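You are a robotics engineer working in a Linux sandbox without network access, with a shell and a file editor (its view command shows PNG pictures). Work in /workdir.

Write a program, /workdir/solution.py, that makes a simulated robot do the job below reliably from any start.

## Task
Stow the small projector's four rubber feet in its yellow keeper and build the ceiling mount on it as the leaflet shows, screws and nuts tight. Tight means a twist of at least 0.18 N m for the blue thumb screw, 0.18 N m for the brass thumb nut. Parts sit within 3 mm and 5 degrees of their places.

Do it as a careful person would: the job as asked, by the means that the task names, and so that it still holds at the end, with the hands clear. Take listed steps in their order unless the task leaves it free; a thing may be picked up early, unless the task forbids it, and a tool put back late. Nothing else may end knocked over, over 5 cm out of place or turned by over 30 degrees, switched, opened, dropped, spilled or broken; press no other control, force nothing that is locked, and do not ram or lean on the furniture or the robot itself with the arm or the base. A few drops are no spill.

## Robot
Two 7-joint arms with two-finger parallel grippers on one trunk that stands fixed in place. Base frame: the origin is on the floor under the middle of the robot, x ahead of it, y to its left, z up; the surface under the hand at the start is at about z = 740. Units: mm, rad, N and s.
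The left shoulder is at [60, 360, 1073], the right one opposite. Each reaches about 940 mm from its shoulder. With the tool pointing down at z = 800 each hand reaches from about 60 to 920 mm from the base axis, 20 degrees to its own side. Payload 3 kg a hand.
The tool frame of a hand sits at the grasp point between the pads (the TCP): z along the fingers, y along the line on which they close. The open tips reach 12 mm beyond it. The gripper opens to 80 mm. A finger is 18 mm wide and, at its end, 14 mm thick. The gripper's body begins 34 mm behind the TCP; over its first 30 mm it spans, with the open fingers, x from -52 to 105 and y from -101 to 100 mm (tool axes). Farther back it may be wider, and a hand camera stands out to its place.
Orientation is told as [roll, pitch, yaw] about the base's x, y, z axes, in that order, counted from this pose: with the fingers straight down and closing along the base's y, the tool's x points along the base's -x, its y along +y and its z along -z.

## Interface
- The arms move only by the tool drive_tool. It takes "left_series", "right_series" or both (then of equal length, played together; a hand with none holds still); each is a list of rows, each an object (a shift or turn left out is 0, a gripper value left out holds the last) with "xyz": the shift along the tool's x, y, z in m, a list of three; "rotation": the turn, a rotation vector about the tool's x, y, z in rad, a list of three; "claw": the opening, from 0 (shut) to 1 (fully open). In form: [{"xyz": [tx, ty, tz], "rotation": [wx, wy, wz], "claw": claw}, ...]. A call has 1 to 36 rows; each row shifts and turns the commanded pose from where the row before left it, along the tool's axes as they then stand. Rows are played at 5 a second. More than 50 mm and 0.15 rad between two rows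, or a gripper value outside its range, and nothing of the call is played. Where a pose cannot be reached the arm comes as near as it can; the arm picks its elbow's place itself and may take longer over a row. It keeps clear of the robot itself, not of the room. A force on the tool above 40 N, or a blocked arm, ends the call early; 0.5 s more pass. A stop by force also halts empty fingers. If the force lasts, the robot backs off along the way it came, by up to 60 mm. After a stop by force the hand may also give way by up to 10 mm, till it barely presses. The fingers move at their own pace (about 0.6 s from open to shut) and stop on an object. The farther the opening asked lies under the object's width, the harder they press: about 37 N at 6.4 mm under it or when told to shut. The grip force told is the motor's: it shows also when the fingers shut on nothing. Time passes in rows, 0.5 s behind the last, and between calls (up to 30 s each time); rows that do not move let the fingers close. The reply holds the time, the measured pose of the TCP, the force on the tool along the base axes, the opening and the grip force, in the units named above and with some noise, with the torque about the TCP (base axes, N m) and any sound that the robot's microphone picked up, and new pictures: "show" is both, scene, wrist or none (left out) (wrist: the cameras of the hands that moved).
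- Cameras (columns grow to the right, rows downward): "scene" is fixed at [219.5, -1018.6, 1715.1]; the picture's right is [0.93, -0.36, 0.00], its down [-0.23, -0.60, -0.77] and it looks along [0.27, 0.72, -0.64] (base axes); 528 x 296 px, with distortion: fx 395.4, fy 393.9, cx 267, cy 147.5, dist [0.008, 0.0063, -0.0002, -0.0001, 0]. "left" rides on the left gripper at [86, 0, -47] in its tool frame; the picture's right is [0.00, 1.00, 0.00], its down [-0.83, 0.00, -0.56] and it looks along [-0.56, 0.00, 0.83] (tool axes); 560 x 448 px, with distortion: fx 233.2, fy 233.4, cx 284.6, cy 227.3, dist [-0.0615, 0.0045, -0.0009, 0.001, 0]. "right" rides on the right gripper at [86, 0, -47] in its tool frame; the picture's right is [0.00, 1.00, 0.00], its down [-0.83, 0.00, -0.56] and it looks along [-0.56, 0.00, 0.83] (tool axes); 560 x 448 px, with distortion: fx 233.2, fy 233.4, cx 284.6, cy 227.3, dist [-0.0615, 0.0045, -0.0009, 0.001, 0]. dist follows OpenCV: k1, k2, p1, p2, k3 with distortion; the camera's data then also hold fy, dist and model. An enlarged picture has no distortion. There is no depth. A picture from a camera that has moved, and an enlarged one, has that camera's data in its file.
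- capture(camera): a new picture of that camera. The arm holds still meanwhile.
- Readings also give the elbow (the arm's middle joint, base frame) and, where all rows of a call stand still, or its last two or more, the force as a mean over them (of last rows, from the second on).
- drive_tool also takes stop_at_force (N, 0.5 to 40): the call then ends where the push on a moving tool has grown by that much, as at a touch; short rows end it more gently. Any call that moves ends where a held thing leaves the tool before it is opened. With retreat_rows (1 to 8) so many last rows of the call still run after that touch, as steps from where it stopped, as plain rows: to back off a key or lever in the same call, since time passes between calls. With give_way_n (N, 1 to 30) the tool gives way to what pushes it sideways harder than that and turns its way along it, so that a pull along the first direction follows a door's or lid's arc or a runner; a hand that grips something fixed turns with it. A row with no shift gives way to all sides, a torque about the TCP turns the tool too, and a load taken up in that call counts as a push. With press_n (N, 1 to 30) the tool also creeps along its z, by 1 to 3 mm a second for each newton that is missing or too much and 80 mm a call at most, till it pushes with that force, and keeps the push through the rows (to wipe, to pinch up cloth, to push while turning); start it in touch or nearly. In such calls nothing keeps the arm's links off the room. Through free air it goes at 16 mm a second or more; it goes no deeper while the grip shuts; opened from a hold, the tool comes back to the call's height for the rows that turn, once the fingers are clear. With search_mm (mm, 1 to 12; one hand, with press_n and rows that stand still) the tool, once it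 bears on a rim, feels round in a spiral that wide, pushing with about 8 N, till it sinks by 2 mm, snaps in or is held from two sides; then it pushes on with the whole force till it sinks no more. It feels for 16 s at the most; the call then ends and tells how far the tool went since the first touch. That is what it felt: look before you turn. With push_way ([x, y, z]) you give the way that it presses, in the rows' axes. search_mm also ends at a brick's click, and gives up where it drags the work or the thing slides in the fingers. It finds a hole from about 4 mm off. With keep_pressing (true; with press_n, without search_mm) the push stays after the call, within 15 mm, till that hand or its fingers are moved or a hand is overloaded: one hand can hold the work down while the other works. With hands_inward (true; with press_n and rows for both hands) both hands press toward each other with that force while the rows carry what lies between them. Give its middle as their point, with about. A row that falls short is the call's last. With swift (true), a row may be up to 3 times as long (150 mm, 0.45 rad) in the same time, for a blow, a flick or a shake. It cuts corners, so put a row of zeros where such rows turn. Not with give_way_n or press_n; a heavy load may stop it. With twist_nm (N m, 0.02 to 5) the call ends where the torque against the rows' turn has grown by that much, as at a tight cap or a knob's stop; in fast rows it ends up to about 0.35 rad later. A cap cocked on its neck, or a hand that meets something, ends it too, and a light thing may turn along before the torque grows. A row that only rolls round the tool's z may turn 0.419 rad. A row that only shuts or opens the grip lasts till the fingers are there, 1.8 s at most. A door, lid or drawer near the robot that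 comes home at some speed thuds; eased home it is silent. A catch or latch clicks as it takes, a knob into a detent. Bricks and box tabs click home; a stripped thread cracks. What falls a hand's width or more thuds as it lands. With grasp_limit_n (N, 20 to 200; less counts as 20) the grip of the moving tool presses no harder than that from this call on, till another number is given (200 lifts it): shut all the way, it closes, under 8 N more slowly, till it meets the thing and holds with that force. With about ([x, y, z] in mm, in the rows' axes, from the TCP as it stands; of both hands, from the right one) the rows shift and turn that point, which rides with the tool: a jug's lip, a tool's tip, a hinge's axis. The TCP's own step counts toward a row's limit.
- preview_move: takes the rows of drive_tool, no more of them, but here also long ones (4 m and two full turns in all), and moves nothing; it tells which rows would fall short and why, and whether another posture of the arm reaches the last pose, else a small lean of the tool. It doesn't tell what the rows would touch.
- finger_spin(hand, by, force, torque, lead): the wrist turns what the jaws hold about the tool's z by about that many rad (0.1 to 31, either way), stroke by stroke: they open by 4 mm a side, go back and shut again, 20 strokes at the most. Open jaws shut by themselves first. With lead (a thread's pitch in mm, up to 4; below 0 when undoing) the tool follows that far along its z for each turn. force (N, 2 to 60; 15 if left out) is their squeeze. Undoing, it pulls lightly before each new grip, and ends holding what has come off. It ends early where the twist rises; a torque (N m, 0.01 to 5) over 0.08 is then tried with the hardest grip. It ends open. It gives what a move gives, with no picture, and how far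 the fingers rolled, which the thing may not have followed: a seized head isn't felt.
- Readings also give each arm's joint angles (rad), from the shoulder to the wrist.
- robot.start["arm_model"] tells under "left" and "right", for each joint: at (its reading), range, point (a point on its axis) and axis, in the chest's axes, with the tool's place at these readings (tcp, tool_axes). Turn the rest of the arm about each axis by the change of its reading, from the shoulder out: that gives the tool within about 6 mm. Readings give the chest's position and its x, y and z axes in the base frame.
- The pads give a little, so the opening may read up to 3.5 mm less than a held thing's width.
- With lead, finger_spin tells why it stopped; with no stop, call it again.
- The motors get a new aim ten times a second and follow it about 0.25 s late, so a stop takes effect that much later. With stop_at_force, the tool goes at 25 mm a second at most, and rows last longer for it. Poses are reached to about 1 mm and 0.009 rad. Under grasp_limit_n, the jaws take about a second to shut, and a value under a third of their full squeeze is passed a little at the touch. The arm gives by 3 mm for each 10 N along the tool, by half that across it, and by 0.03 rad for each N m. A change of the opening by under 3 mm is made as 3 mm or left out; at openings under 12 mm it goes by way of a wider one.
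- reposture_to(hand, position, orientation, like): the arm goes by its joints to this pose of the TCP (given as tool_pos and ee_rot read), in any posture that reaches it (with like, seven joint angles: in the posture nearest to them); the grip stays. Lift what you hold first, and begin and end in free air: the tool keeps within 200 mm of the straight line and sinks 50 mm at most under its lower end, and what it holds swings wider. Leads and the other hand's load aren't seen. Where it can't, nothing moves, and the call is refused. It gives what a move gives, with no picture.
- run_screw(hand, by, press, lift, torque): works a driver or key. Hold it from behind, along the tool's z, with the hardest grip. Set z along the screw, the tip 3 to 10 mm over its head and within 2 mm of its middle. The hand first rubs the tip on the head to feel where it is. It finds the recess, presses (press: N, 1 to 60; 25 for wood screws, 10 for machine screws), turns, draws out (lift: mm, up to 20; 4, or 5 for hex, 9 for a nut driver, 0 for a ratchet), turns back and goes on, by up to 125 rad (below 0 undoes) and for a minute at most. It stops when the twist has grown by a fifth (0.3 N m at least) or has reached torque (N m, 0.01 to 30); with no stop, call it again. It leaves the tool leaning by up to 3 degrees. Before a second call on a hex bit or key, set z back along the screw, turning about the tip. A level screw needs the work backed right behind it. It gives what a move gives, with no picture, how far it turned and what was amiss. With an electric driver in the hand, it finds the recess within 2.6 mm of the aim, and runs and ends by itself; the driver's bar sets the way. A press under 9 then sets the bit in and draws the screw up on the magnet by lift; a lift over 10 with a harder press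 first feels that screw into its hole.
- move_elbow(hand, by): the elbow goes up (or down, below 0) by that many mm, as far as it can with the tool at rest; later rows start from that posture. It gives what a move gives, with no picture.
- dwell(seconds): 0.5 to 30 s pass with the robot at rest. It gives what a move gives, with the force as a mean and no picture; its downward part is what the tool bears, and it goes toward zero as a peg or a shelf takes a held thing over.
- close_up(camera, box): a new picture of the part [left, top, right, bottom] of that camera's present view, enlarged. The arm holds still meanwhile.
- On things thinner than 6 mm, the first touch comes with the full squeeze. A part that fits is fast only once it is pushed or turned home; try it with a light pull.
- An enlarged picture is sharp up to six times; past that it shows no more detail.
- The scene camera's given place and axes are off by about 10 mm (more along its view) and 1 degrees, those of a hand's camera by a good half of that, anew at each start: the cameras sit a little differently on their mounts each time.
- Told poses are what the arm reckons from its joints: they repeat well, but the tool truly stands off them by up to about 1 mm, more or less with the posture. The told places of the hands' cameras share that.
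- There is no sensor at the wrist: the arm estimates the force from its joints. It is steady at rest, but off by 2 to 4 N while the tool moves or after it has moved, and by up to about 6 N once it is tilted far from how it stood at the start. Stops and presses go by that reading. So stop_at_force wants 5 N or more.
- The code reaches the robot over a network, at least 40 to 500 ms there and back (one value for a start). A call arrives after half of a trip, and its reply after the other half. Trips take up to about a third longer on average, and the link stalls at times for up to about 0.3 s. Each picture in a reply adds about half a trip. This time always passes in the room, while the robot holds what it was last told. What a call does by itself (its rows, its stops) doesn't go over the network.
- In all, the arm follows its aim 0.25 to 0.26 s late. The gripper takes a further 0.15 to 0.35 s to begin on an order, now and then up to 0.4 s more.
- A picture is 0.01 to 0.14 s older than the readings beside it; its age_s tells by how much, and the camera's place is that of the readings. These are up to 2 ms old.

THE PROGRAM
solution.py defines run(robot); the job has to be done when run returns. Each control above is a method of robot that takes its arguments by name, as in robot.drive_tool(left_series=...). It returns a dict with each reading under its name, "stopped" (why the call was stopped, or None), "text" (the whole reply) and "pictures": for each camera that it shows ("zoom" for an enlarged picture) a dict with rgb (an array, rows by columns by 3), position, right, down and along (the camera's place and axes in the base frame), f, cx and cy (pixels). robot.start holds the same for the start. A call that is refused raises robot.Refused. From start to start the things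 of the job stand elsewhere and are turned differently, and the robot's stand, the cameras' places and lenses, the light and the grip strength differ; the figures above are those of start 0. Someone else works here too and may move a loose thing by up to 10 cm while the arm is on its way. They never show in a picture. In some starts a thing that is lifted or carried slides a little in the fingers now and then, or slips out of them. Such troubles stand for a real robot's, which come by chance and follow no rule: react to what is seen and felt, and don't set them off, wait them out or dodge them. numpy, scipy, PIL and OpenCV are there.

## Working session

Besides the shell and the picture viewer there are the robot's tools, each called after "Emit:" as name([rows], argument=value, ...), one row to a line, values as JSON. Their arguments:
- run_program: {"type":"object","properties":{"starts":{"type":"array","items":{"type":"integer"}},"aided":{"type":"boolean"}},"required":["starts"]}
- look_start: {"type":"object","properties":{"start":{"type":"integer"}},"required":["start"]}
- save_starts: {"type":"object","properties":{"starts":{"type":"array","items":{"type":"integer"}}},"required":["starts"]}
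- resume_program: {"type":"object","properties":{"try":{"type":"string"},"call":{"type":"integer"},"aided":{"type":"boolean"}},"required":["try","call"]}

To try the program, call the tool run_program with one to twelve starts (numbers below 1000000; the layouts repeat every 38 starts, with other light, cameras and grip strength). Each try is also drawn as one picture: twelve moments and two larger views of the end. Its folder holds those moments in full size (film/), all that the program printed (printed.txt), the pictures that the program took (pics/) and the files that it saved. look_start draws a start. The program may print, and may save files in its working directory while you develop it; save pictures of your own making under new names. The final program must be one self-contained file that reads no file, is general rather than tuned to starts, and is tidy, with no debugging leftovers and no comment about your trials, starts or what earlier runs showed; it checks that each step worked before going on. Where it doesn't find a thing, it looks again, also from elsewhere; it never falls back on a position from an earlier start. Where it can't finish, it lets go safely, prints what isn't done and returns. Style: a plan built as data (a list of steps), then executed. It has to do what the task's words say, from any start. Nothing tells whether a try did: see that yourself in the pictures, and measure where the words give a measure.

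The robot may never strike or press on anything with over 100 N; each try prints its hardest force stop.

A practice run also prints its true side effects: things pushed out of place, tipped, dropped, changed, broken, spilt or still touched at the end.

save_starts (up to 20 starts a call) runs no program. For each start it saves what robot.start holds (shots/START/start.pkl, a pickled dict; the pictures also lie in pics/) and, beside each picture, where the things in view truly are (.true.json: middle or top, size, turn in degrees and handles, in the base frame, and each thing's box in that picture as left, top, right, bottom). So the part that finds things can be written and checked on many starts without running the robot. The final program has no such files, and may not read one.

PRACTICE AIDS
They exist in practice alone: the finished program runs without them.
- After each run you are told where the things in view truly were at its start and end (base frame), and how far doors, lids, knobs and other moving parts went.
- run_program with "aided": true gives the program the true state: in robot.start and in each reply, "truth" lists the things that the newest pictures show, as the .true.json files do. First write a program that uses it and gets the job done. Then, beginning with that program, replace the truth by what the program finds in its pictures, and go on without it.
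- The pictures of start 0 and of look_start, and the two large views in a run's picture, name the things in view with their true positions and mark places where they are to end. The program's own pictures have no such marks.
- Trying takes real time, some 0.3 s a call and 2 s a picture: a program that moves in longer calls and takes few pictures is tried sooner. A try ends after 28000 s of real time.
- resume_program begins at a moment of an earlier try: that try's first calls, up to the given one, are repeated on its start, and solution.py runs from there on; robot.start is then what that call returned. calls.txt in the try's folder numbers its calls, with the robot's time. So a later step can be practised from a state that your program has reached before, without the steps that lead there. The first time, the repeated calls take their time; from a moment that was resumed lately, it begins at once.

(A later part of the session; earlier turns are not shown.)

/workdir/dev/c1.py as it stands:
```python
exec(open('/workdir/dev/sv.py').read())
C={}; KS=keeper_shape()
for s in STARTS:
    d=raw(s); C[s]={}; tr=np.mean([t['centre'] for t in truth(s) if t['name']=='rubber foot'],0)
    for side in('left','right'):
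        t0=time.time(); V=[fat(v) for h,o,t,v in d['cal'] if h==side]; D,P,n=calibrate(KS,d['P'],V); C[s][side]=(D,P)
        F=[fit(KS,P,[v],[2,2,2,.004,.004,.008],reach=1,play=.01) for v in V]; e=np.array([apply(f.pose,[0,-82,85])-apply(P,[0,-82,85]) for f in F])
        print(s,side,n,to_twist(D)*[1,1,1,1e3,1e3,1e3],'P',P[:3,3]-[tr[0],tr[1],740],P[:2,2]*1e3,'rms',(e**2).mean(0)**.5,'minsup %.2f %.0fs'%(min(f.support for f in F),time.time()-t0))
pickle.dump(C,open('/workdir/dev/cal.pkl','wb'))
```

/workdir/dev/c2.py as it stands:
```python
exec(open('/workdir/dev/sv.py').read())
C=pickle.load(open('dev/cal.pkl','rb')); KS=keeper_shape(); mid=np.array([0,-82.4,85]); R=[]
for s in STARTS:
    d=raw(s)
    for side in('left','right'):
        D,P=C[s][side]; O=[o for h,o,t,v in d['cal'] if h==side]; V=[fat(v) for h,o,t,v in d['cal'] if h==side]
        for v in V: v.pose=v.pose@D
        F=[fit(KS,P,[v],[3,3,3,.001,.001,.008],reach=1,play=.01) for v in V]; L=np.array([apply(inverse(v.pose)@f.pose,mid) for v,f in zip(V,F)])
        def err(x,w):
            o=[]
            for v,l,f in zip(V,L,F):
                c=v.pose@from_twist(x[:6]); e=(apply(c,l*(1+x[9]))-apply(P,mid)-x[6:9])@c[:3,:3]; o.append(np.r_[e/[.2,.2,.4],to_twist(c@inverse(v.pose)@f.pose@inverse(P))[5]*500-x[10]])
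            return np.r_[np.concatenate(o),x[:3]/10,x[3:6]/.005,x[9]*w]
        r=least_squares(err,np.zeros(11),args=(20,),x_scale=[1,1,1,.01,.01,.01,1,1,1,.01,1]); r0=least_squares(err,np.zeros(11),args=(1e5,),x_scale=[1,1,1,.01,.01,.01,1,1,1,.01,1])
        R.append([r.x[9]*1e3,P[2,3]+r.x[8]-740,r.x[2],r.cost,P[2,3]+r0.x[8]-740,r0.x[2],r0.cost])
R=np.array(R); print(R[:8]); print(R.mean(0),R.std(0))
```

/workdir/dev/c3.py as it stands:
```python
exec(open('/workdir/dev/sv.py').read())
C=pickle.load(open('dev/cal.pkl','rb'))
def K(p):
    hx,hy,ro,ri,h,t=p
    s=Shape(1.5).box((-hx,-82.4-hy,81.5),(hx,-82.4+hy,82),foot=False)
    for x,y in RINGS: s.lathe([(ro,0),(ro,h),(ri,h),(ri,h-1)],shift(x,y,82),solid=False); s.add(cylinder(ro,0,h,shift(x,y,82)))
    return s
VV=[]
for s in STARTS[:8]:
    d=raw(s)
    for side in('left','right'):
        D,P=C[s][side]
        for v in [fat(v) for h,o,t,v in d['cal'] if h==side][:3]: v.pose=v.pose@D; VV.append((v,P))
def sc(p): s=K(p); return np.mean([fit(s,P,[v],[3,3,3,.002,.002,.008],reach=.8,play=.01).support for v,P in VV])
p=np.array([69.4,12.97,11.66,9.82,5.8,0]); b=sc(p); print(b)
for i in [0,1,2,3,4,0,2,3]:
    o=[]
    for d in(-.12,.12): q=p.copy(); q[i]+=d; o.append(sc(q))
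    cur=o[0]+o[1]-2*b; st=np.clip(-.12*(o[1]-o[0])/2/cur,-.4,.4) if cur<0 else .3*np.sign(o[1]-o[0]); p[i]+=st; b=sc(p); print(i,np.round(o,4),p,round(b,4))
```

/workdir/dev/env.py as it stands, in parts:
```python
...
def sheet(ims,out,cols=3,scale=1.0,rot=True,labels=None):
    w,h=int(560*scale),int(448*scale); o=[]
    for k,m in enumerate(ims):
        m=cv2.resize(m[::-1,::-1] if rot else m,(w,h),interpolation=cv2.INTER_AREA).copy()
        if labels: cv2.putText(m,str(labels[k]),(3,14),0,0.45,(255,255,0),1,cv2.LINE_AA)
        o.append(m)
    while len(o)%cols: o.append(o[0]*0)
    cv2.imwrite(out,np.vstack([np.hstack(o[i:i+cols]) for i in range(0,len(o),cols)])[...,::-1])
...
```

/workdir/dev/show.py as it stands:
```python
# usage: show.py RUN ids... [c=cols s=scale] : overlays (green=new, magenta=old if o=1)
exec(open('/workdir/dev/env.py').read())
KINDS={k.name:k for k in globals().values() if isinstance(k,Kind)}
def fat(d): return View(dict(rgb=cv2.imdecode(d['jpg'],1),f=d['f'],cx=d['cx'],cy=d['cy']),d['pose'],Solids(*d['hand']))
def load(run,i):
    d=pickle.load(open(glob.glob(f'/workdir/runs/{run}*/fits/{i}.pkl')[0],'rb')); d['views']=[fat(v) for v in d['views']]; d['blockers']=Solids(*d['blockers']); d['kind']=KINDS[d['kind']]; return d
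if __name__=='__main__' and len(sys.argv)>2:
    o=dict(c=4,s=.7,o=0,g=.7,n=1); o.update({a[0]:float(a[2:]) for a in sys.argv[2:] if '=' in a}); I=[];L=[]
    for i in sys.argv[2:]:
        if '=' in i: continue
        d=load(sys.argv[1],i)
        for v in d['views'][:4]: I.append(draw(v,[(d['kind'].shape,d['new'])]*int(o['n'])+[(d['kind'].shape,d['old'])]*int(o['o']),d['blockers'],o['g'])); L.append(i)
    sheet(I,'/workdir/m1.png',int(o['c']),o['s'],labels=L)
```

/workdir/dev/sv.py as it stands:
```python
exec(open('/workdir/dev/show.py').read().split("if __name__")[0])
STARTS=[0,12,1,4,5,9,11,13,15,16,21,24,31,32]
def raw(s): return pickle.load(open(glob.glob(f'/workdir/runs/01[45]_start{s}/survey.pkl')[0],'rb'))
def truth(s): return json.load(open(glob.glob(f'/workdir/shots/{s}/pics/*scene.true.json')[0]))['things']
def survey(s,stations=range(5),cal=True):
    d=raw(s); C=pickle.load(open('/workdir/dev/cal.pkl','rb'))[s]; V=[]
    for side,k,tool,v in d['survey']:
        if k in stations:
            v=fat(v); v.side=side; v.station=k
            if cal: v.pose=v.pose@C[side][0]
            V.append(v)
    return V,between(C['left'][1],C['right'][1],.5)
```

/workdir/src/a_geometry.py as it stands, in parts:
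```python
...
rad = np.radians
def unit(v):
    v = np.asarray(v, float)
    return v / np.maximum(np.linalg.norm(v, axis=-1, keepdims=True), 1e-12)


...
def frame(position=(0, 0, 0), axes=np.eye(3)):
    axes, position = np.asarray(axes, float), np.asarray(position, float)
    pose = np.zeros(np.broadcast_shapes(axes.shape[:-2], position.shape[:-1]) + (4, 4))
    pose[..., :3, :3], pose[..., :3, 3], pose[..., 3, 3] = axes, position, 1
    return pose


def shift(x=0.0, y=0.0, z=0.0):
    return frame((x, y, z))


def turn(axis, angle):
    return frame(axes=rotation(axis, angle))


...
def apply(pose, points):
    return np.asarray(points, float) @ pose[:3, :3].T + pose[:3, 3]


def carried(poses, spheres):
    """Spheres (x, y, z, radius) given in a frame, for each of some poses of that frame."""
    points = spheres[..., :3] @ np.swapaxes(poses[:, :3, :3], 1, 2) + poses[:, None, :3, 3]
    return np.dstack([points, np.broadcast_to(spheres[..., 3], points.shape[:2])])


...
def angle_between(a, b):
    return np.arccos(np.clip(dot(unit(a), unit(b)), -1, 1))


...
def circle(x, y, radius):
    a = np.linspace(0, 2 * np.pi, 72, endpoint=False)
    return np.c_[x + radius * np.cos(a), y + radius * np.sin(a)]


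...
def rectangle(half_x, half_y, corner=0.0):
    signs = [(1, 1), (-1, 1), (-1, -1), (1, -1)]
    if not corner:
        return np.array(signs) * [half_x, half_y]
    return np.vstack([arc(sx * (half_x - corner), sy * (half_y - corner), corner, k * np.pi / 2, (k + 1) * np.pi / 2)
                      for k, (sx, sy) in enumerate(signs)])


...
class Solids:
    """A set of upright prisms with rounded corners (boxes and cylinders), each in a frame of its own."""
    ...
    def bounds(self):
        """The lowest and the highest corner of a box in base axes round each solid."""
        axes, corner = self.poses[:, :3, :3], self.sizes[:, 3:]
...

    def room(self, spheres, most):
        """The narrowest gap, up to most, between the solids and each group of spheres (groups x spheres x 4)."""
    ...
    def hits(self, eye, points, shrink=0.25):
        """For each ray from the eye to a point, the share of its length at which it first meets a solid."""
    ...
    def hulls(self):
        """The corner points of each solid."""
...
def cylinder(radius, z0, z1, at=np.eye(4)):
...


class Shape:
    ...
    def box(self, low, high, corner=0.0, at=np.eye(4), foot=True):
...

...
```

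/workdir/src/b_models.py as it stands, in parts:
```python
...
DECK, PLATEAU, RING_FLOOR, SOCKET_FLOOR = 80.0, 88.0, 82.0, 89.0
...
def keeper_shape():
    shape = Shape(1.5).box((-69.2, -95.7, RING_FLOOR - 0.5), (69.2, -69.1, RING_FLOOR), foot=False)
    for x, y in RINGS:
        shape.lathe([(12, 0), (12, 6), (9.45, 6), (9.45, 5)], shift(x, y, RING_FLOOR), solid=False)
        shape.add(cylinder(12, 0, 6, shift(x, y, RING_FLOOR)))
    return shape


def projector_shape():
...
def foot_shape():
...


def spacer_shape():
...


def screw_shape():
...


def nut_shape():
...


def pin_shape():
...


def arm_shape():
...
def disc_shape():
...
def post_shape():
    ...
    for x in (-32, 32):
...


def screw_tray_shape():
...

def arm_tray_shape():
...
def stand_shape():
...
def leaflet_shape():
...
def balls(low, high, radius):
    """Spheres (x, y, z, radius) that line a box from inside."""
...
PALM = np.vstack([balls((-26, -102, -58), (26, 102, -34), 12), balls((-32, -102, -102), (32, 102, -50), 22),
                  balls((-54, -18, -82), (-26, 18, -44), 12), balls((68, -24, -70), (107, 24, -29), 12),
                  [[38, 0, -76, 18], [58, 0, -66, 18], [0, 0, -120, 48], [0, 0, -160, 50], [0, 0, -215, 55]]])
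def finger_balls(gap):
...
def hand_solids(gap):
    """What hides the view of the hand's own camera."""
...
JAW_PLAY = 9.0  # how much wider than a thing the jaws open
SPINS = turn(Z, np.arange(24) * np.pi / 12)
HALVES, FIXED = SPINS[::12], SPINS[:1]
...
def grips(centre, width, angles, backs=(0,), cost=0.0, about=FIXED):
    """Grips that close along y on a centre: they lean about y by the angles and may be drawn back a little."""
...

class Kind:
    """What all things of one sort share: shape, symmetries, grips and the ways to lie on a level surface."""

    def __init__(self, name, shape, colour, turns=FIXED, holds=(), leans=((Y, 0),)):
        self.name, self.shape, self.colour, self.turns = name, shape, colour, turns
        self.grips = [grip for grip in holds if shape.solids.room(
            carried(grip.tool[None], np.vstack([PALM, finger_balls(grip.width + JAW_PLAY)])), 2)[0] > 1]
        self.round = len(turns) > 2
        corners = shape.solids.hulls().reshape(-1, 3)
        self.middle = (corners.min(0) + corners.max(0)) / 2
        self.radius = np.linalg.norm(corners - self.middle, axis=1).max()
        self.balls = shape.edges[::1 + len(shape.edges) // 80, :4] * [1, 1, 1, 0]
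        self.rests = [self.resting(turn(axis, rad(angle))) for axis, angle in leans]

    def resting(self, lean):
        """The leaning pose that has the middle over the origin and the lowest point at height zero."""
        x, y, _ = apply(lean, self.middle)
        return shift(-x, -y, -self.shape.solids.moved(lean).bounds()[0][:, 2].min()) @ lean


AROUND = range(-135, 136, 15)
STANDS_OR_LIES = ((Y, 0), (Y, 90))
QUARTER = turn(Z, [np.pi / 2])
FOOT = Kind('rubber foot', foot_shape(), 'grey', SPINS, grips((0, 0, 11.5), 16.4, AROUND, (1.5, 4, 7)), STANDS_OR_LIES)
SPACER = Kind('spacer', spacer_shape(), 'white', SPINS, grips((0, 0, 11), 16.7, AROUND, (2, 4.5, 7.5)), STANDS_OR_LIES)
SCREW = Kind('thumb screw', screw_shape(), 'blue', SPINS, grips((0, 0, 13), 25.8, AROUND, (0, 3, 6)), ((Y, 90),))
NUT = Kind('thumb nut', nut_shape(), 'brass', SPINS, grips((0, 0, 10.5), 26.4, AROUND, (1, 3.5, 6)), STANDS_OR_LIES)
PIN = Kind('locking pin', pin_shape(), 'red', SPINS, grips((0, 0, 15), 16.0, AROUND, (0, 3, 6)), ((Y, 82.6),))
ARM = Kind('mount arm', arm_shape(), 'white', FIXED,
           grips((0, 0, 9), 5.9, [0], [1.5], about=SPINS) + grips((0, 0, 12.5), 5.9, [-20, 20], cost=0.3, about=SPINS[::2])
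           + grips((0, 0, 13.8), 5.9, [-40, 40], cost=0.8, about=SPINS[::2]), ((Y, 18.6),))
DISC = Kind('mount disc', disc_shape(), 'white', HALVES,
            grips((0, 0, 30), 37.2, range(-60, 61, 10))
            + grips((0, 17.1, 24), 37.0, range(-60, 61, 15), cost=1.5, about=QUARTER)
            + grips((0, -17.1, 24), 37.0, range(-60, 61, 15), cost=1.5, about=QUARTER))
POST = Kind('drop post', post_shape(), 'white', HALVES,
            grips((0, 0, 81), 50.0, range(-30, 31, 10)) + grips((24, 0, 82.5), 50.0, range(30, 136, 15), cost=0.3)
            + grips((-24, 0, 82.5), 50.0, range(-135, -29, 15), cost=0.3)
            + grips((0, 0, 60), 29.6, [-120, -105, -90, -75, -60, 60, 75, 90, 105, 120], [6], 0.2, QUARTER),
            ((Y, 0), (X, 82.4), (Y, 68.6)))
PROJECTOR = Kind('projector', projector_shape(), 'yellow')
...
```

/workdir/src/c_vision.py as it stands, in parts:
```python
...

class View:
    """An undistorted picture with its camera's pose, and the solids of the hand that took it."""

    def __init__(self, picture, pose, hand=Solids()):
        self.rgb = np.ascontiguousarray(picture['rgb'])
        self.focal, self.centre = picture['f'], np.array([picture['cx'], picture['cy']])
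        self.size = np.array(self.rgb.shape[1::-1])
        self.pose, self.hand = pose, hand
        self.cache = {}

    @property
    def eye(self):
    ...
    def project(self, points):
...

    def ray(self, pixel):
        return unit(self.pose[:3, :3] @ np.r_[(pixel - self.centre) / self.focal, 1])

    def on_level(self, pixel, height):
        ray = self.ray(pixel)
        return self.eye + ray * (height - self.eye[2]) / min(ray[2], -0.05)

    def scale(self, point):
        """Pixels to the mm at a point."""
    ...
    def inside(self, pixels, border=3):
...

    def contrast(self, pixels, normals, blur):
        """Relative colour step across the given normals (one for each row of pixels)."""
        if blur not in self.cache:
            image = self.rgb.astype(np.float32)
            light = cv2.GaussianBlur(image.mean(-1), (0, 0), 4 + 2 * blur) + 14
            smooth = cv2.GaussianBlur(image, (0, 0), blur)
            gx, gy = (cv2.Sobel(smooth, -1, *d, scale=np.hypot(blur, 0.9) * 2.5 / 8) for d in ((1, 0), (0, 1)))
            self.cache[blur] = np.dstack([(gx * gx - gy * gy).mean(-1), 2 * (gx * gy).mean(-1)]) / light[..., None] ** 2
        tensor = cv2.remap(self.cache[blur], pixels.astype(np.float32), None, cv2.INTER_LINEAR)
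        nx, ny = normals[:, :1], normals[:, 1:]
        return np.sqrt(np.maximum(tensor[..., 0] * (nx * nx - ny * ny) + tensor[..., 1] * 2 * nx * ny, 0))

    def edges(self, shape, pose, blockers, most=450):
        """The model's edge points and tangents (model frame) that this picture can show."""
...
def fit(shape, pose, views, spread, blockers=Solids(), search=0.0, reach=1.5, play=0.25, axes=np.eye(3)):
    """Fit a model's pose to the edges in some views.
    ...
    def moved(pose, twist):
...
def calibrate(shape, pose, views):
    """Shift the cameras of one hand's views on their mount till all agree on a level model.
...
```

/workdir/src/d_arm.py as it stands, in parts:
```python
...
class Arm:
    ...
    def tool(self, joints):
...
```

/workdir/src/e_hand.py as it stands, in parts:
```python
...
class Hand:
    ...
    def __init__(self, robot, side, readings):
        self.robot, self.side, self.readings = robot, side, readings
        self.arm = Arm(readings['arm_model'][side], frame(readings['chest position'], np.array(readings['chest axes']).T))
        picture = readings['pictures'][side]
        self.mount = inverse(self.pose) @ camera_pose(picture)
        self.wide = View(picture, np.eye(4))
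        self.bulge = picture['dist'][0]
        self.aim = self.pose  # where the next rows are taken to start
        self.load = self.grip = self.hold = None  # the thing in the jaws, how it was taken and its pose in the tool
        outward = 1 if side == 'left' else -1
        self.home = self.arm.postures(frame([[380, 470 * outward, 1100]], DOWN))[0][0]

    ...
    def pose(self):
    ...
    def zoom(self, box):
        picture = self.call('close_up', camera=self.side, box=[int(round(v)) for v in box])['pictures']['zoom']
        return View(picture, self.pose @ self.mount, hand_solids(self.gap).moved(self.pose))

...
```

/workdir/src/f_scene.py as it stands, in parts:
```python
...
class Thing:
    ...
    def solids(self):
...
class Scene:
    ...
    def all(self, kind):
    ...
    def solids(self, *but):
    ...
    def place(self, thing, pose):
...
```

```bash
cd /workdir; python - <<'E'
s=open('src/b_models.py').read()
s=s.replace("box((-69.2, -95.7, RING_FLOOR - 0.5), (69.2, -69.1, RING_FLOOR), foot=False)","box((-69, -95.4, RING_FLOOR - 0.5), (69, -69.4, RING_FLOOR), foot=False)")
s=s.replace("[(12, 0), (12, 6), (9.45, 6), (9.45, 5)]","[(11.77, 0), (11.77, 5.8), (9.68, 5.8), (9.68, 5)]").replace("cylinder(12, 0, 6, shift(x, y, RING_FLOOR))","cylinder(11.77, 0, 5.8, shift(x, y, RING_FLOOR))")
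open('src/b_models.py','w').write(s)
E
python dev/c1.py | awk '{print}' | cut -c1-150 | head -8; python dev/c2.py | tail -1
```

```text
0 left 7 [-0.87 -6.98  2.46 -6.19  2.38  5.42] P [ 0.01 -0.11 -0.1 ] [-0.25  0.15] rms [0.15 0.12 0.33] minsup 0.80 1s
0 right 7 [ 0.42  1.46 -7.3  -3.27  3.3  -1.32] P [-0.22  0.02 -0.95] [ 0.08 -0.62] rms [0.24 0.17 0.33] minsup 0.86 1s
12 left 7 [-0.11 -1.76  2.88 -9.57 -4.26 -5.75] P [-0.06 -0.33 -0.91] [-0.79  0.81] rms [0.21 0.17 0.38] minsup 0.85 1s
12 right 7 [ 3.79 -2.    1.01 -7.28  2.61  3.81] P [-1.34  0.19 -0.63] [1.14 0.54] rms [0.37 0.27 0.39] minsup 0.84 1s
1 left 7 [ 1.14  0.08 -5.8   2.13  3.77 -4.27] P [ 0.44  0.21 -0.57] [-0.81  0.28] rms [0.23 0.1  0.27] minsup 0.80 1s
1 right 7 [ 0.98 -1.48  0.05  3.44 -0.51  1.04] P [-0.14 -0.61 -1.47] [-0.44  0.91] rms [0.12 0.14 0.22] minsup 0.82 1s
4 left 7 [ 3.97 -1.61  4.77  2.23  0.46  4.03] P [-0.34 -0.26 -0.47] [-0.64 -0.02] rms [0.11 0.22 0.27] minsup 0.85 1s
4 right 7 [ 2.48 -2.84 11.74 -1.54 -8.09  5.99] P [-0.43 -1.64  0.81] [-0.39  0.56] rms [0.28 0.33 0.75] minsup 0.85 1s
[-1.55 -0.53  0.35  7.53 -0.59  0.01  7.85] [1.29 0.5  0.28 5.17 0.52 0.13 5.12]
```

```bash
cd /workdir
cat > dev/mos.py <<'E'
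exec(open('/workdir/dev/sv.py').read())
def mosaic(V,z=748,res=1.25):
    xs=np.arange(1060,280,-res); ys=np.arange(660,-560,-res); P=np.stack([*np.meshgrid(xs,ys,indexing='ij'),np.full((len(xs),len(ys)),z)],-1)
    out=np.zeros(P.shape[:2]+(3,),np.uint8); best=np.full(P.shape[:2],-1.)
    for v in V:
        u=v.project(P).astype(np.float32); d=unit(v.eye-P)[...,2]*v.inside(u,0); m=(d>best)&(d>0); out[m]=cv2.remap(v.rgb,u,None,cv2.INTER_LINEAR)[m]; best[m]=d[m]
    return out,lambda p:np.stack([(660-p[...,1])/res,(1060-p[...,0])/res],-1)
if len(sys.argv)>1 and sys.argv[0].endswith('mos.py'):
    I=[mosaic(survey(int(s))[0])[0] for s in sys.argv[1:]]
    cv2.imwrite('m1.png',np.vstack([np.hstack(I[i:i+2]) for i in range(0,len(I),2)])[...,::-1])
E
python dev/mos.py 5 15 24 31
```

```text
(no output)
```

View /workdir/m1.png

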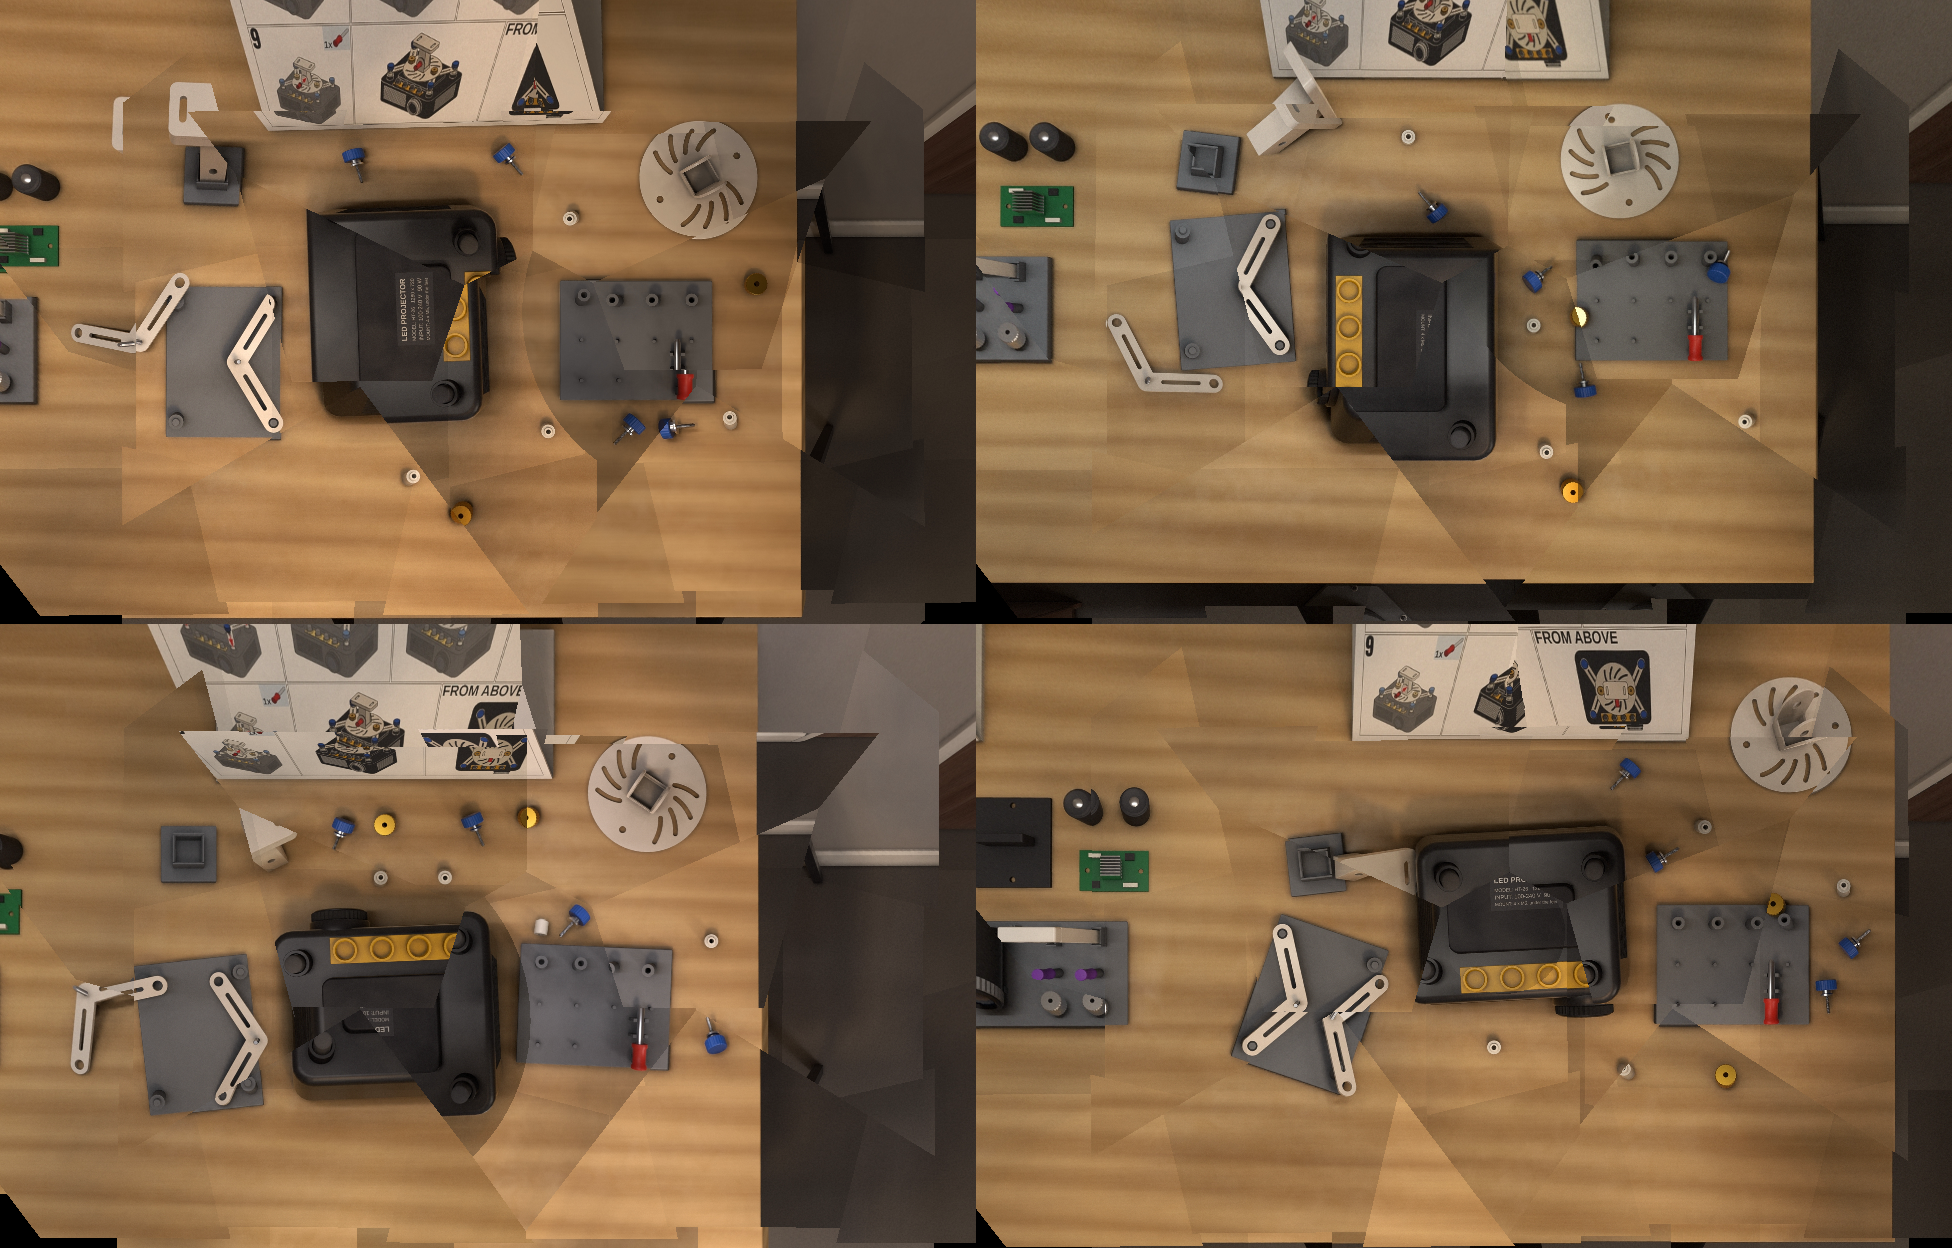

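```bash
cd /workdir; cat > dev/col1.py <<'E'
exec(open('/workdir/dev/sv.py').read())
S={}; ALL=[]
for s in STARTS:
    V,P=survey(s); T=truth(s); ps=PROJECTOR.shape.solids.moved(P)
    pts=dict(keeper=apply(P,[(x,-82.4,82) for x in(-36,0,36,-54,18)]),deck=apply(P,[(60,30,88),(-60,-30,88),(0,85,80),(112,0,80)]))
    for t in T:
        c=np.array(t['centre']); n=t['name']
        if 'disc' in n: pts['disc']=np.c_[circle(c[0],c[1],69)[::9],np.full(8,743)]
        if 'spacer' in n: pts['spacer']=np.vstack([pts.get('spacer',np.zeros((0,3))),c+[0,0,-3]])
        if 'post' in n: pts['post']=c[None]
        if 'pin' in n: pts['pin']=c[None]+[[-23,0,0]]; pts['tray']=c+[[0,40,-16],[0,90,-16],[40,60,-16]]
    for side in('left','right'):
        W=[v for v in V if v.side==side]; L=[np.log(cv2.blur(v.rgb,(3,3))+4.) for v in W]; F=[np.dstack([l[...,0]-l[...,1],l[...,2]-l[...,1],l[...,1]]) for l in L]
        A=np.vstack([f[::8,::8].reshape(-1,3) for f in F]); A=A[A[:,0]-A[:,1]>.45]; ref=np.median(A,0); S.setdefault('ref',[]).append(ref); S.setdefault('wood',[]).extend(A[::200]-ref)
        for v,f in zip(W,F):
            for k,p in pts.items():
                u=v.project(p); ok=v.inside(u)&((ps+v.hand).hits(v.eye,p)>.99)
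                for x,y in u[ok].astype(int): S.setdefault(k,[]).append(f[y,x]-ref)
for k,a in S.items(): a=np.array(a); print(k.ljust(7),len(a),*[np.percentile(a[:,i],[3,20,50,80,97]) for i in range(3)])
E
python dev/col1.py
```

```text
ref     28 [0.26 0.27 0.28 0.3  0.33] [-0.46 -0.45 -0.43 -0.41 -0.39] [4.49 4.62 4.68 4.8  4.95]
wood    8873 [-0.05 -0.02 -0.    0.02  0.09] [-0.1  -0.03  0.    0.04  0.15] [-1.39 -0.19  0.    0.14  0.3 ]
spacer  363 [-0.21 -0.19 -0.15 -0.07 -0.02] [0.08 0.17 0.25 0.3  0.33] [-1.27 -0.25  0.09  0.38  0.58]
keeper  277 [0.01 0.03 0.05 0.07 0.08] [-1.53 -1.25 -0.87 -0.48 -0.29] [-0.06  0.08  0.17  0.29  0.38]
deck    378 [-0.24 -0.2  -0.18 -0.15 -0.12] [0.31 0.36 0.39 0.42 0.44] [-1.36 -1.2  -1.05 -0.86 -0.39]
disc    715 [-0.19 -0.17 -0.16 -0.15 -0.14] [0.25 0.27 0.29 0.31 0.33] [0.09 0.28 0.36 0.45 0.55]
post    61 [-0.2  -0.19 -0.16 -0.1  -0.08] [0.19 0.21 0.3  0.33 0.36] [-0.43 -0.01  0.3   0.45  0.55]
pin     81 [0.73 0.8  0.99 1.14 1.23] [0.1  0.15 0.22 0.26 0.31] [-1.24 -1.07 -0.89 -0.65 -0.45]
tray    290 [-0.26 -0.23 -0.22 -0.21 -0.19] [0.35 0.37 0.38 0.4  0.45] [-0.59 -0.26 -0.16 -0.07  0.03]
```

```bash
cd /workdir; python - <<'E'
s=open('src/b_models.py').read()
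a=s.index("class Kind:"); 
new='''class Kind:
    """What all things of one sort share: shape, colour, symmetries, grips and the ways to lie.

    leans: how it rests on a level surface; tilts: how else it may be found; painted: the heights between which it
    has its colour; holds: the grips to try (a kind without any stands level on the table).
    """

    def __init__(self, name, shape, colour, turns=FIXED, holds=(), leans=((Y, 0),), tilts=(), painted=(-99, 130)):
        self.name, self.shape, self.colour, self.turns = name, shape, colour, turns
        self.grips = [grip for grip in holds if shape.solids.room(
            carried(grip.tool[None], np.vstack([PALM, finger_balls(grip.width + JAW_PLAY)])), 2)[0] > 1]
        self.round = len(turns) > 2
        corners = shape.solids.hulls().reshape(-1, 3)
        self.middle = (corners.min(0) + corners.max(0)) / 2
        self.radius = np.linalg.norm(corners - self.middle, axis=1).max()
        self.balls = shape.edges[::1 + len(shape.edges) // 80, :4] * [1, 1, 1, 0]
        self.rests = [self.resting(turn(axis, rad(angle))) for axis, angle in leans]
        leans = np.array([turn(axis, rad(angle)) for axis, angle in [*leans, *tilts]])
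        self.attitudes = (SPINS[:, None] @ leans).reshape(-1, 4, 4)
        points = np.random.default_rng(0).uniform(corners.min(0) - 8, corners.max(0) + 8, (9000, 3))
        beyond = np.maximum(painted[0] - points[:, 2], points[:, 2] - painted[1])
        distance = np.maximum(shape.solids.distance(points), beyond)
        self.inner = points[distance < -0.4][:60]
        beside = self.round | (np.abs(points[:, None, 2] - self.inner[:, 2]) < 1).any(1)
        self.outer = points[(distance > 3) & (distance < 8) & beside][:60]

    def resting(self, lean):
        """The leaning pose that has the middle over the origin and the lowest point at height zero."""
        x, y, _ = apply(lean, self.middle)
        return shift(-x, -y, -self.shape.solids.moved(lean).bounds()[0][:, 2].min()) @ lean


AROUND = range(-135, 136, 15)
STANDS_OR_LIES = ((Y, 0), (Y, 90))
TUMBLED = ((Y, 180), (Y, 45), (Y, 135))
QUARTER = turn(Z, [np.pi / 2])
FOOT = Kind('rubber foot', foot_shape(), 'black', SPINS, grips((0, 0, 11.5), 16.4, AROUND, (1.5, 4, 7)), STANDS_OR_LIES)
SPACER = Kind('spacer', spacer_shape(), 'white', SPINS, grips((0, 0, 11), 16.7, AROUND, (2, 4.5, 7.5)),
              STANDS_OR_LIES, TUMBLED)
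SCREW = Kind('thumb screw', screw_shape(), 'blue', SPINS, grips((0, 0, 13), 25.8, AROUND, (0, 3, 6)),
             ((Y, 90),), ((Y, 0), (Y, 70), (Y, 110), (Y, 180)), (7, 19))
NUT = Kind('thumb nut', nut_shape(), 'yellow', SPINS, grips((0, 0, 10.5), 26.4, AROUND, (1, 3.5, 6)),
           STANDS_OR_LIES, TUMBLED)
PIN = Kind('locking pin', pin_shape(), 'red', SPINS, grips((0, 0, 15), 16.0, AROUND, (0, 3, 6)),
           ((Y, 82.6),), ((Y, 90),), (0, 30))
ARM = Kind('mount arm', arm_shape(), 'white', FIXED,
           grips((0, 0, 9), 5.9, [0], [1.5], about=SPINS) + grips((0, 0, 12.5), 5.9, [-20, 20], cost=0.3, about=SPINS[::2])
           + grips((0, 0, 13.8), 5.9, [-40, 40], cost=0.8, about=SPINS[::2]),
           ((Y, 18.6),), ((Y, 0), (X, 10), (X, -10)), (-3, 0))
DISC = Kind('mount disc', disc_shape(), 'white', HALVES,
            grips((0, 0, 30), 37.2, range(-60, 61, 10))
            + grips((0, 17.1, 24), 37.0, range(-60, 61, 15), cost=1.5, about=QUARTER)
            + grips((0, -17.1, 24), 37.0, range(-60, 61, 15), cost=1.5, about=QUARTER))
POST = Kind('drop post', post_shape(), 'white', HALVES,
            grips((0, 0, 81), 50.0, range(-30, 31, 10)) + grips((24, 0, 82.5), 50.0, range(30, 136, 15), cost=0.3)
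            + grips((-24, 0, 82.5), 50.0, range(-135, -29, 15), cost=0.3)
            + grips((0, 0, 60), 29.6, [-120, -105, -90, -75, -60, 60, 75, 90, 105, 120], [6], 0.2, QUARTER),
            ((Y, 0), (X, 82.4), (Y, 68.6)), ((X, 36), (Y, 36), (Y, 180)))
PROJECTOR = Kind('projector', projector_shape(), 'dark', painted=(70, 80))
KEEPER = Kind('keeper', keeper_shape(), 'yellow')
SCREW_TRAY = Kind('screw tray', screw_tray_shape(), 'grey')
ARM_TRAY = Kind('arm tray', arm_tray_shape(), 'grey', HALVES)
STAND = Kind('post stand', stand_shape(), 'grey', HALVES)
LEAFLET = Kind('leaflet', leaflet_shape(), 'white')
STOCK = {LEAFLET: 1, SCREW_TRAY: 1, ARM_TRAY: 1, STAND: 1, DISC: 1, POST: 1, ARM: 2, PIN: 1, SCREW: 4, NUT: 2, SPACER: 4}
'''
open('src/b_models.py','w').write(s[:a]+new)

s=open('src/c_vision.py').read()
s=s.replace('''class View:
    """An undistorted picture with its camera's pose, and the solids of the hand that took it."""

    def __init__(self, picture, pose, hand=Solids()):''','''# Each colour as the means and spreads of its hues (see below), counted from those of the table's wood.
COLOURS = [('wood', (0, 0, -0.05), (0.04, 0.07, 0.5)), ('white', (-0.155, 0.285, 0.3), (0.035, 0.05, 0.28)),
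           ('white', (-0.09, 0.17, -0.05), (0.035, 0.05, 0.3)), ('grey', (-0.22, 0.38, -0.2), (0.035, 0.04, 0.22)),
           ('dark', (-0.18, 0.38, -1.1), (0.07, 0.09, 0.35)), ('yellow', (0.08, -0.75, -0.2), (0.12, 0.3, 0.7)),
           ('blue', (-0.7, 1.1, -0.6), (0.25, 0.28, 0.6)), ('red', (1.0, 0.22, -0.9), (0.28, 0.16, 0.5))]
SHRINK = 3  # colours are judged in a picture this much smaller


def hues(rgb):
    """For each pixel the logarithms of red over green, of blue over green, and of green."""
    red, green, blue = np.moveaxis(np.log(rgb.astype(np.float32) + 4), -1, 0)
    return np.stack([red - green, blue - green, green], -1)


class View:
    """An undistorted picture with its camera's pose, the solids of the hand that took it and its hues of wood."""

    def __init__(self, picture, pose, hand=Solids(), wood=0.0):''')
s=s.replace("self.pose, self.hand = pose, hand\n","self.pose, self.hand, self.wood = pose, hand, wood\n")
s=s.replace('''    def ray(self, pixel):
        return unit(self.pose[:3, :3] @ np.r_[(pixel - self.centre) / self.focal, 1])

    def on_level(self, pixel, height):
        ray = self.ray(pixel)
        return self.eye + ray * (height - self.eye[2]) / min(ray[2], -0.05)

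''','')
s=s.replace('''    def contrast(self''','''    def share(self, colour):
        """How likely each pixel of the small picture has a colour."""
        if 'colours' not in self.cache:
            small = cv2.resize(self.rgb, None, fx=1 / SHRINK, fy=1 / SHRINK, interpolation=cv2.INTER_AREA)
            found = hues(small) - self.wood
            odds = np.array([(1 + (((found - mean) / spread) ** 2).sum(-1) / 8) ** -5.5 / np.prod(spread) ** 0.5
                             for _, mean, spread in COLOURS], np.float32)
            self.cache['colours'] = odds / (odds.sum(0) + 0.02)
        return self.cache['colours'][[name == colour for name, _, _ in COLOURS]].sum(0)

    def small_lens(self):
        """The matrix that takes a direction (base axes) to its pixel in the small picture."""
        x, y = self.centre - (SHRINK - 1) / 2
        return np.array([[self.focal, 0, x], [0, self.focal, y], [0, 0, SHRINK]]) @ self.pose[:3, :3].T

    def heights(self, solids):
        """For each pixel of the small picture, the height at which its ray meets the solids (0 where it doesn't)."""
        key = solids.poses.tobytes() + self.pose.tobytes()
        if key not in self.cache:
            found = np.zeros(self.share('wood').shape, np.float32)
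            pixels = self.project(solids.hulls()) / SHRINK
            boxes = np.clip([pixels.min(1) - 3, pixels.max(1) + 4], 0, found.shape[::-1]).astype(int)
            for k in np.flatnonzero((boxes[1] > boxes[0]).all(1)):
                rows, columns = np.mgrid[boxes[0, k, 1]:boxes[1, k, 1], boxes[0, k, 0]:boxes[1, k, 0]].reshape(2, -1)
                rays = unit(np.c_[columns, rows, np.ones(len(rows))] @ np.linalg.inv(self.small_lens()).T)
                length = Solids(solids.poses[k], solids.sizes[k]).hits(self.eye, self.eye + rays, -2.0)
                height = np.where(np.isfinite(length), self.eye[2] + np.minimum(length, 1e4) * rays[:, 2], 0)
                found[rows, columns] = np.maximum(found[rows, columns], height)
            self.cache[key] = found if found.any() else 0.0
        return self.cache[key]

    def contrast(self''')
open('src/c_vision.py','w').write(s)

s=open('src/e_hand.py').read()
s=s.replace("        self.bulge = picture['dist'][0]\n","""        self.bulge = picture['dist'][0]
        found = hues(picture['rgb']).reshape(-1, 3)
        self.wood = np.median(found[(found[:, 0] - found[:, 1] > 0.45) & (found[:, 2] > 3.9)], 0)
""").replace("hand_solids(self.gap).moved(self.pose))","hand_solids(self.gap).moved(self.pose), self.wood)")
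open('src/e_hand.py','w').write(s)
E
cat > src/g_search.py <<'E'


# ------------------------------------------------------------------------------------------------ search

class Volume:
    """How well some views agree on a colour in each cell of a box, leaving out what the known things hide."""

    CELL, UNSEEN = 2.5, 0.3

    def __init__(self, views, colour, low, high, things):
        self.low = np.array(low, float)
        count = ((np.array(high) - low) / self.CELL).astype(int) + 1
        levels = self.low[2] + self.CELL * np.arange(count[2])
        sums = np.zeros((count[2], count[1], count[0], 2), np.float32)
        for view in views:
            evidence, lens = np.log(0.08 + 0.92 * view.share(colour)), view.small_lens()
            cover = np.zeros_like(evidence) + view.heights(view.hand)
            for thing in things:
                cover = np.maximum(cover, view.heights(thing.solids) * (2 if thing.kind.colour == colour else 1))
            corners = np.c_[rectangle(0.5, 0.5) + 0.5, np.ones(4)] * [*evidence.shape[::-1], 1] @ np.linalg.inv(lens).T
            for level, height in zip(sums, levels):
                ground = view.eye + corners * (height - view.eye[2]) / np.minimum(corners[:, 2:], -1e-5)
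                cells = (ground[:, :2] - self.low[:2]) / self.CELL
                (x0, y0), (x1, y1) = np.clip([cells.min(0), cells.max(0) + 1], 0, count[:2]).astype(int)
                if x1 > x0 and y1 > y0 and height < view.eye[2] - 40:
                    origin = np.r_[self.low[:2] + self.CELL * np.array([x0, y0]), height] - view.eye
                    seen = (cover < height).astype(np.float32)
                    level[y0:y1, x0:x1] += cv2.warpPerspective(
                        cv2.merge([evidence * seen, seen]), lens @ np.c_[self.CELL * X, self.CELL * Y, origin],
                        (x1 - x0, y1 - y0), flags=cv2.INTER_LINEAR | cv2.WARP_INVERSE_MAP)
        self.values = np.exp((sums[..., 0] + 0.5 * np.float32(np.log(self.UNSEEN))) / (sums[..., 1] + 0.5)).T
        self.values[:, :, [0, -1]] = self.values[:, [0, -1]] = self.values[[0, -1]] = 0.1

    def cells(self, points):
        index = np.clip(((points - self.low) / self.CELL + 0.5).astype(np.int32), 0, np.array(self.values.shape) - 1)
        return tuple(np.moveaxis(index, -1, 0))

    def points(self, least):
        return self.low + self.CELL * np.argwhere(self.values > least)

    def score(self, kind, poses, count=60):
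        """How much more of the colour there is inside a kind's shape than around it, at each of some poses."""
        turned, places = np.swapaxes(poses[:, :3, :3], 1, 2).astype(np.float32), poses[:, None, :3, 3].astype(np.float32)
        inner, outer = (self.values[self.cells(points[:count].astype(np.float32) @ turned + places)].mean(1)
                        for points in (kind.inner, kind.outer))
        return inner - 0.5 * outer

    def climb(self, kind, poses, random, tilt):
        """Jog each pose to a better score nearby."""
        scores, centre = self.score(kind, poses), kind.inner.mean(0)
        spread = np.repeat([3 + kind.radius / 25, tilt], 3) * (1 if kind.grips else np.array([1, 1, 0, 0, 0, 1]))
        for share in (1, 1, 0.7, 0.5, 0.35, 0.25):
            jogs = random.normal(size=(len(poses) * 50, 6)) * spread * share
            tried = np.repeat(poses, 50, 0)
            axes = Rotation.from_rotvec(jogs[:, 3:]).as_matrix() @ tried[:, :3, :3]
            tried = frame(tried[:, :3, 3] + (tried[:, :3, :3] - axes) @ centre + jogs[:, :3], axes)
            found = self.score(kind, tried).reshape(-1, 50)
            better = found.max(1) > scores
            poses[better] = tried[found.argmax(1) + 50 * np.arange(len(poses))][better]
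            scores = np.maximum(scores, found.max(1))
        return poses, scores

    def guesses(self, kind, table, random):
        """Poses, with their scores, that all lie at the place where the colour fits a kind best."""
        seeds, count = self.points(0.45), 40000
        if not len(seeds):
            return []
        attitudes, anchors, seeds = (a[random.integers(len(a), size=count)] for a in (kind.attitudes, kind.inner, seeds))
        poses = frame(seeds - (attitudes[:, :3, :3] @ anchors[..., None])[..., 0], attitudes[:, :3, :3])
        if not kind.grips:
            poses[:, 2, 3] = table
        poses = poses[np.argsort(-self.score(kind, poses, 16))[:2000]]
        poses, scores = self.climb(kind, poses[np.argsort(-self.score(kind, poses))[:60]], random, 0.1)
        best, centre = poses[scores.argmax()], kind.inner.mean(0)
        poses = np.vstack([frame(apply(best, centre)) @ kind.attitudes @ frame(-centre), [best]])
        poses, scores = self.climb(kind, poses, random, 0.05)
        kept = []
        for k in np.argsort(-scores):
            if scores[k] > scores.max() - 0.15 and all(twist_between(kind, poses[k], pose) > 0.4 for pose, _ in kept):
                kept.append((poses[k], scores[k]))
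        return kept

    def erase(self, solids):
        low, high = solids.bounds()
        box = tuple(slice(a, b + 1) for a, b in zip(self.cells(low.min(0) - 8), self.cells(high.max(0) + 8)))
        index = np.argwhere(self.values[box] > self.UNSEEN) + [part.start for part in box]
        self.values[tuple(index[solids.distance(self.low + self.CELL * index) < 6].T)] = self.UNSEEN


def twist_between(kind, a, b):
    """The angle between two poses of a kind, leaving out its symmetries."""
    if kind.round:
        return angle_between(a[:3, 2], b[:3, 2])
    return np.arccos(np.clip((np.einsum('ij,kij->k', a[:3, :3], (b @ kind.turns)[:, :3, :3]).max() - 1) / 2, -1, 1))


def measure(kind, poses, views, blockers):
    """The best fit of a kind's edges, begun from each of some rough poses at one place."""
    points = apply(poses[0], kind.balls[:, :3])
    worth = [(view.inside(view.project(points)) & ((blockers + view.hand).hits(view.eye, points) > 0.97)).mean()
             * view.scale(points.mean(0)) if view.inside(view.project(points)).any() else 0 for view in views]
    views = [views[k] for k in np.argsort(worth)[::-1][:4 if kind.round else 8] if worth[k] > 0]
    spread = (4, 4, 4, 0.15, 0.15, 0.15) if kind.grips else (8, 8, 1, 0.003, 0.003, 0.1)
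    fits = [fit(kind.shape, pose, views, spread, blockers, 0.0, 3.0 + kind.radius / 40, 0.4) for pose in poses]
    best = max(fits, key=lambda found: found.support)
    again = [best.pose] + [best.pose @ frame(kind.middle) @ turn(X, np.pi) @ frame(-kind.middle)] * (kind in (SPACER, NUT))
    return max((fit(kind.shape, pose, views, spread, blockers, 0.0, 1.5, 0.4) for pose in again), key=lambda found: found.support)


def find(kind, count, views, scene, region, random):
    """Look for so many more things of a kind in a region (two corners) of the table; tells each one's merit."""
    volume = Volume(views, kind.colour, *region, scene.things)
    blockers, found = scene.solids(), []
    for _ in range(count + 2):
        guesses = volume.guesses(kind, scene.table, random)
        if not guesses or guesses[0][1] < 0.25:
            break
        best = measure(kind, [pose for pose, _ in guesses[:12]], views, blockers)
        score = volume.score(kind, best.pose[None])[0]
        found.append((best.support, score, Thing(kind, best.pose), guesses[0][1], len(guesses)))
        volume.erase(kind.shape.solids.moved(guesses[0][0]))
    return sorted(found, key=lambda entry: -entry[0] - entry[1])
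E
python - <<'E'
s=open('/workdir/dev/sv.py').read()
s=s.replace("v.station=k\n","v.station=k; v.wood=W[side]\n").replace("V=[]\n","""V=[]; W={}
    for side,p in pickle.load(open(f'/workdir/shots/{s}/start.pkl','rb'))['pictures'].items():
        f=hues(p['rgb']).reshape(-1,3); W[side]=np.median(f[(f[:,0]-f[:,1]>.45)&(f[:,2]>3.9)],0)
""")
open('/workdir/dev/sv.py','w').write(s)
E
cat > dev/col2.py <<'E'
exec(open('/workdir/dev/sv.py').read())
for s in STARTS:
    V,P=survey(s); o=[]
    for side in('left','right'):
        A=np.vstack([hues(v.rgb[::8,::8]).reshape(-1,3) for v in V if v.side==side]); A=A[(A[:,0]-A[:,1]>.45)&(A[:,2]>3.9)]; o.append(np.median(A,0)-[v for v in V if v.side==side][0].wood)
    print(s,*o,end=' | ')
I=[]
for s,ks in((5,[1,7,13,38,43,55]),(24,[7,8,13,37,43,44])):
    V,P=survey(s)
    for k in ks:
        v=V[k]; C=dict(wood=(60,30,0),white=(255,255,255),grey=(0,200,200),dark=(90,0,120),yellow=(255,255,0),blue=(0,0,255),red=(255,0,0))
        I+=[v.rgb,np.clip(sum(v.share(c)[...,None]*np.array(x) for c,x in C.items()),0,255).astype(np.uint8)]
sheet(I,'m1.png',6,.5)
E
python dev/col2.py
```

```text
0 [-0.   -0.    0.07] [-0.    0.   -0.08] | 12 [-0.    0.    0.03] [ 0.    0.01 -0.05] | 1 [-0.    0.    0.01] [ 0.    0.   -0.14] | 4 [ 0.    0.   -0.02] [-0.01  0.02 -0.05] | 5 [-0.    0.01 -0.07] [-0.    0.01  0.07] | 9 [-0.01  0.01  0.01] [-0.01  0.01 -0.08] | 11 [-0.    0.02  0.01] [-0.    0.02 -0.12] | 13 [-0.    0.01 -0.02] [ 0.    0.   -0.15] | 15 [ 0.   -0.    0.04] [-0.01  0.01  0.  ] | 16 [ 0.   -0.   -0.07] [-0.    0.01  0.1 ] | 21 [-0.    0.   -0.02] [-0.    0.01  0.05] | 24 [ 0.    0.01 -0.02] [-0.01  0.01  0.06] | 31 [ 0.   -0.   -0.06] [ 0.    0.01 -0.14] | 32 [ 0.   0.  -0.1] [ 0.    0.   -0.12] | 
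```

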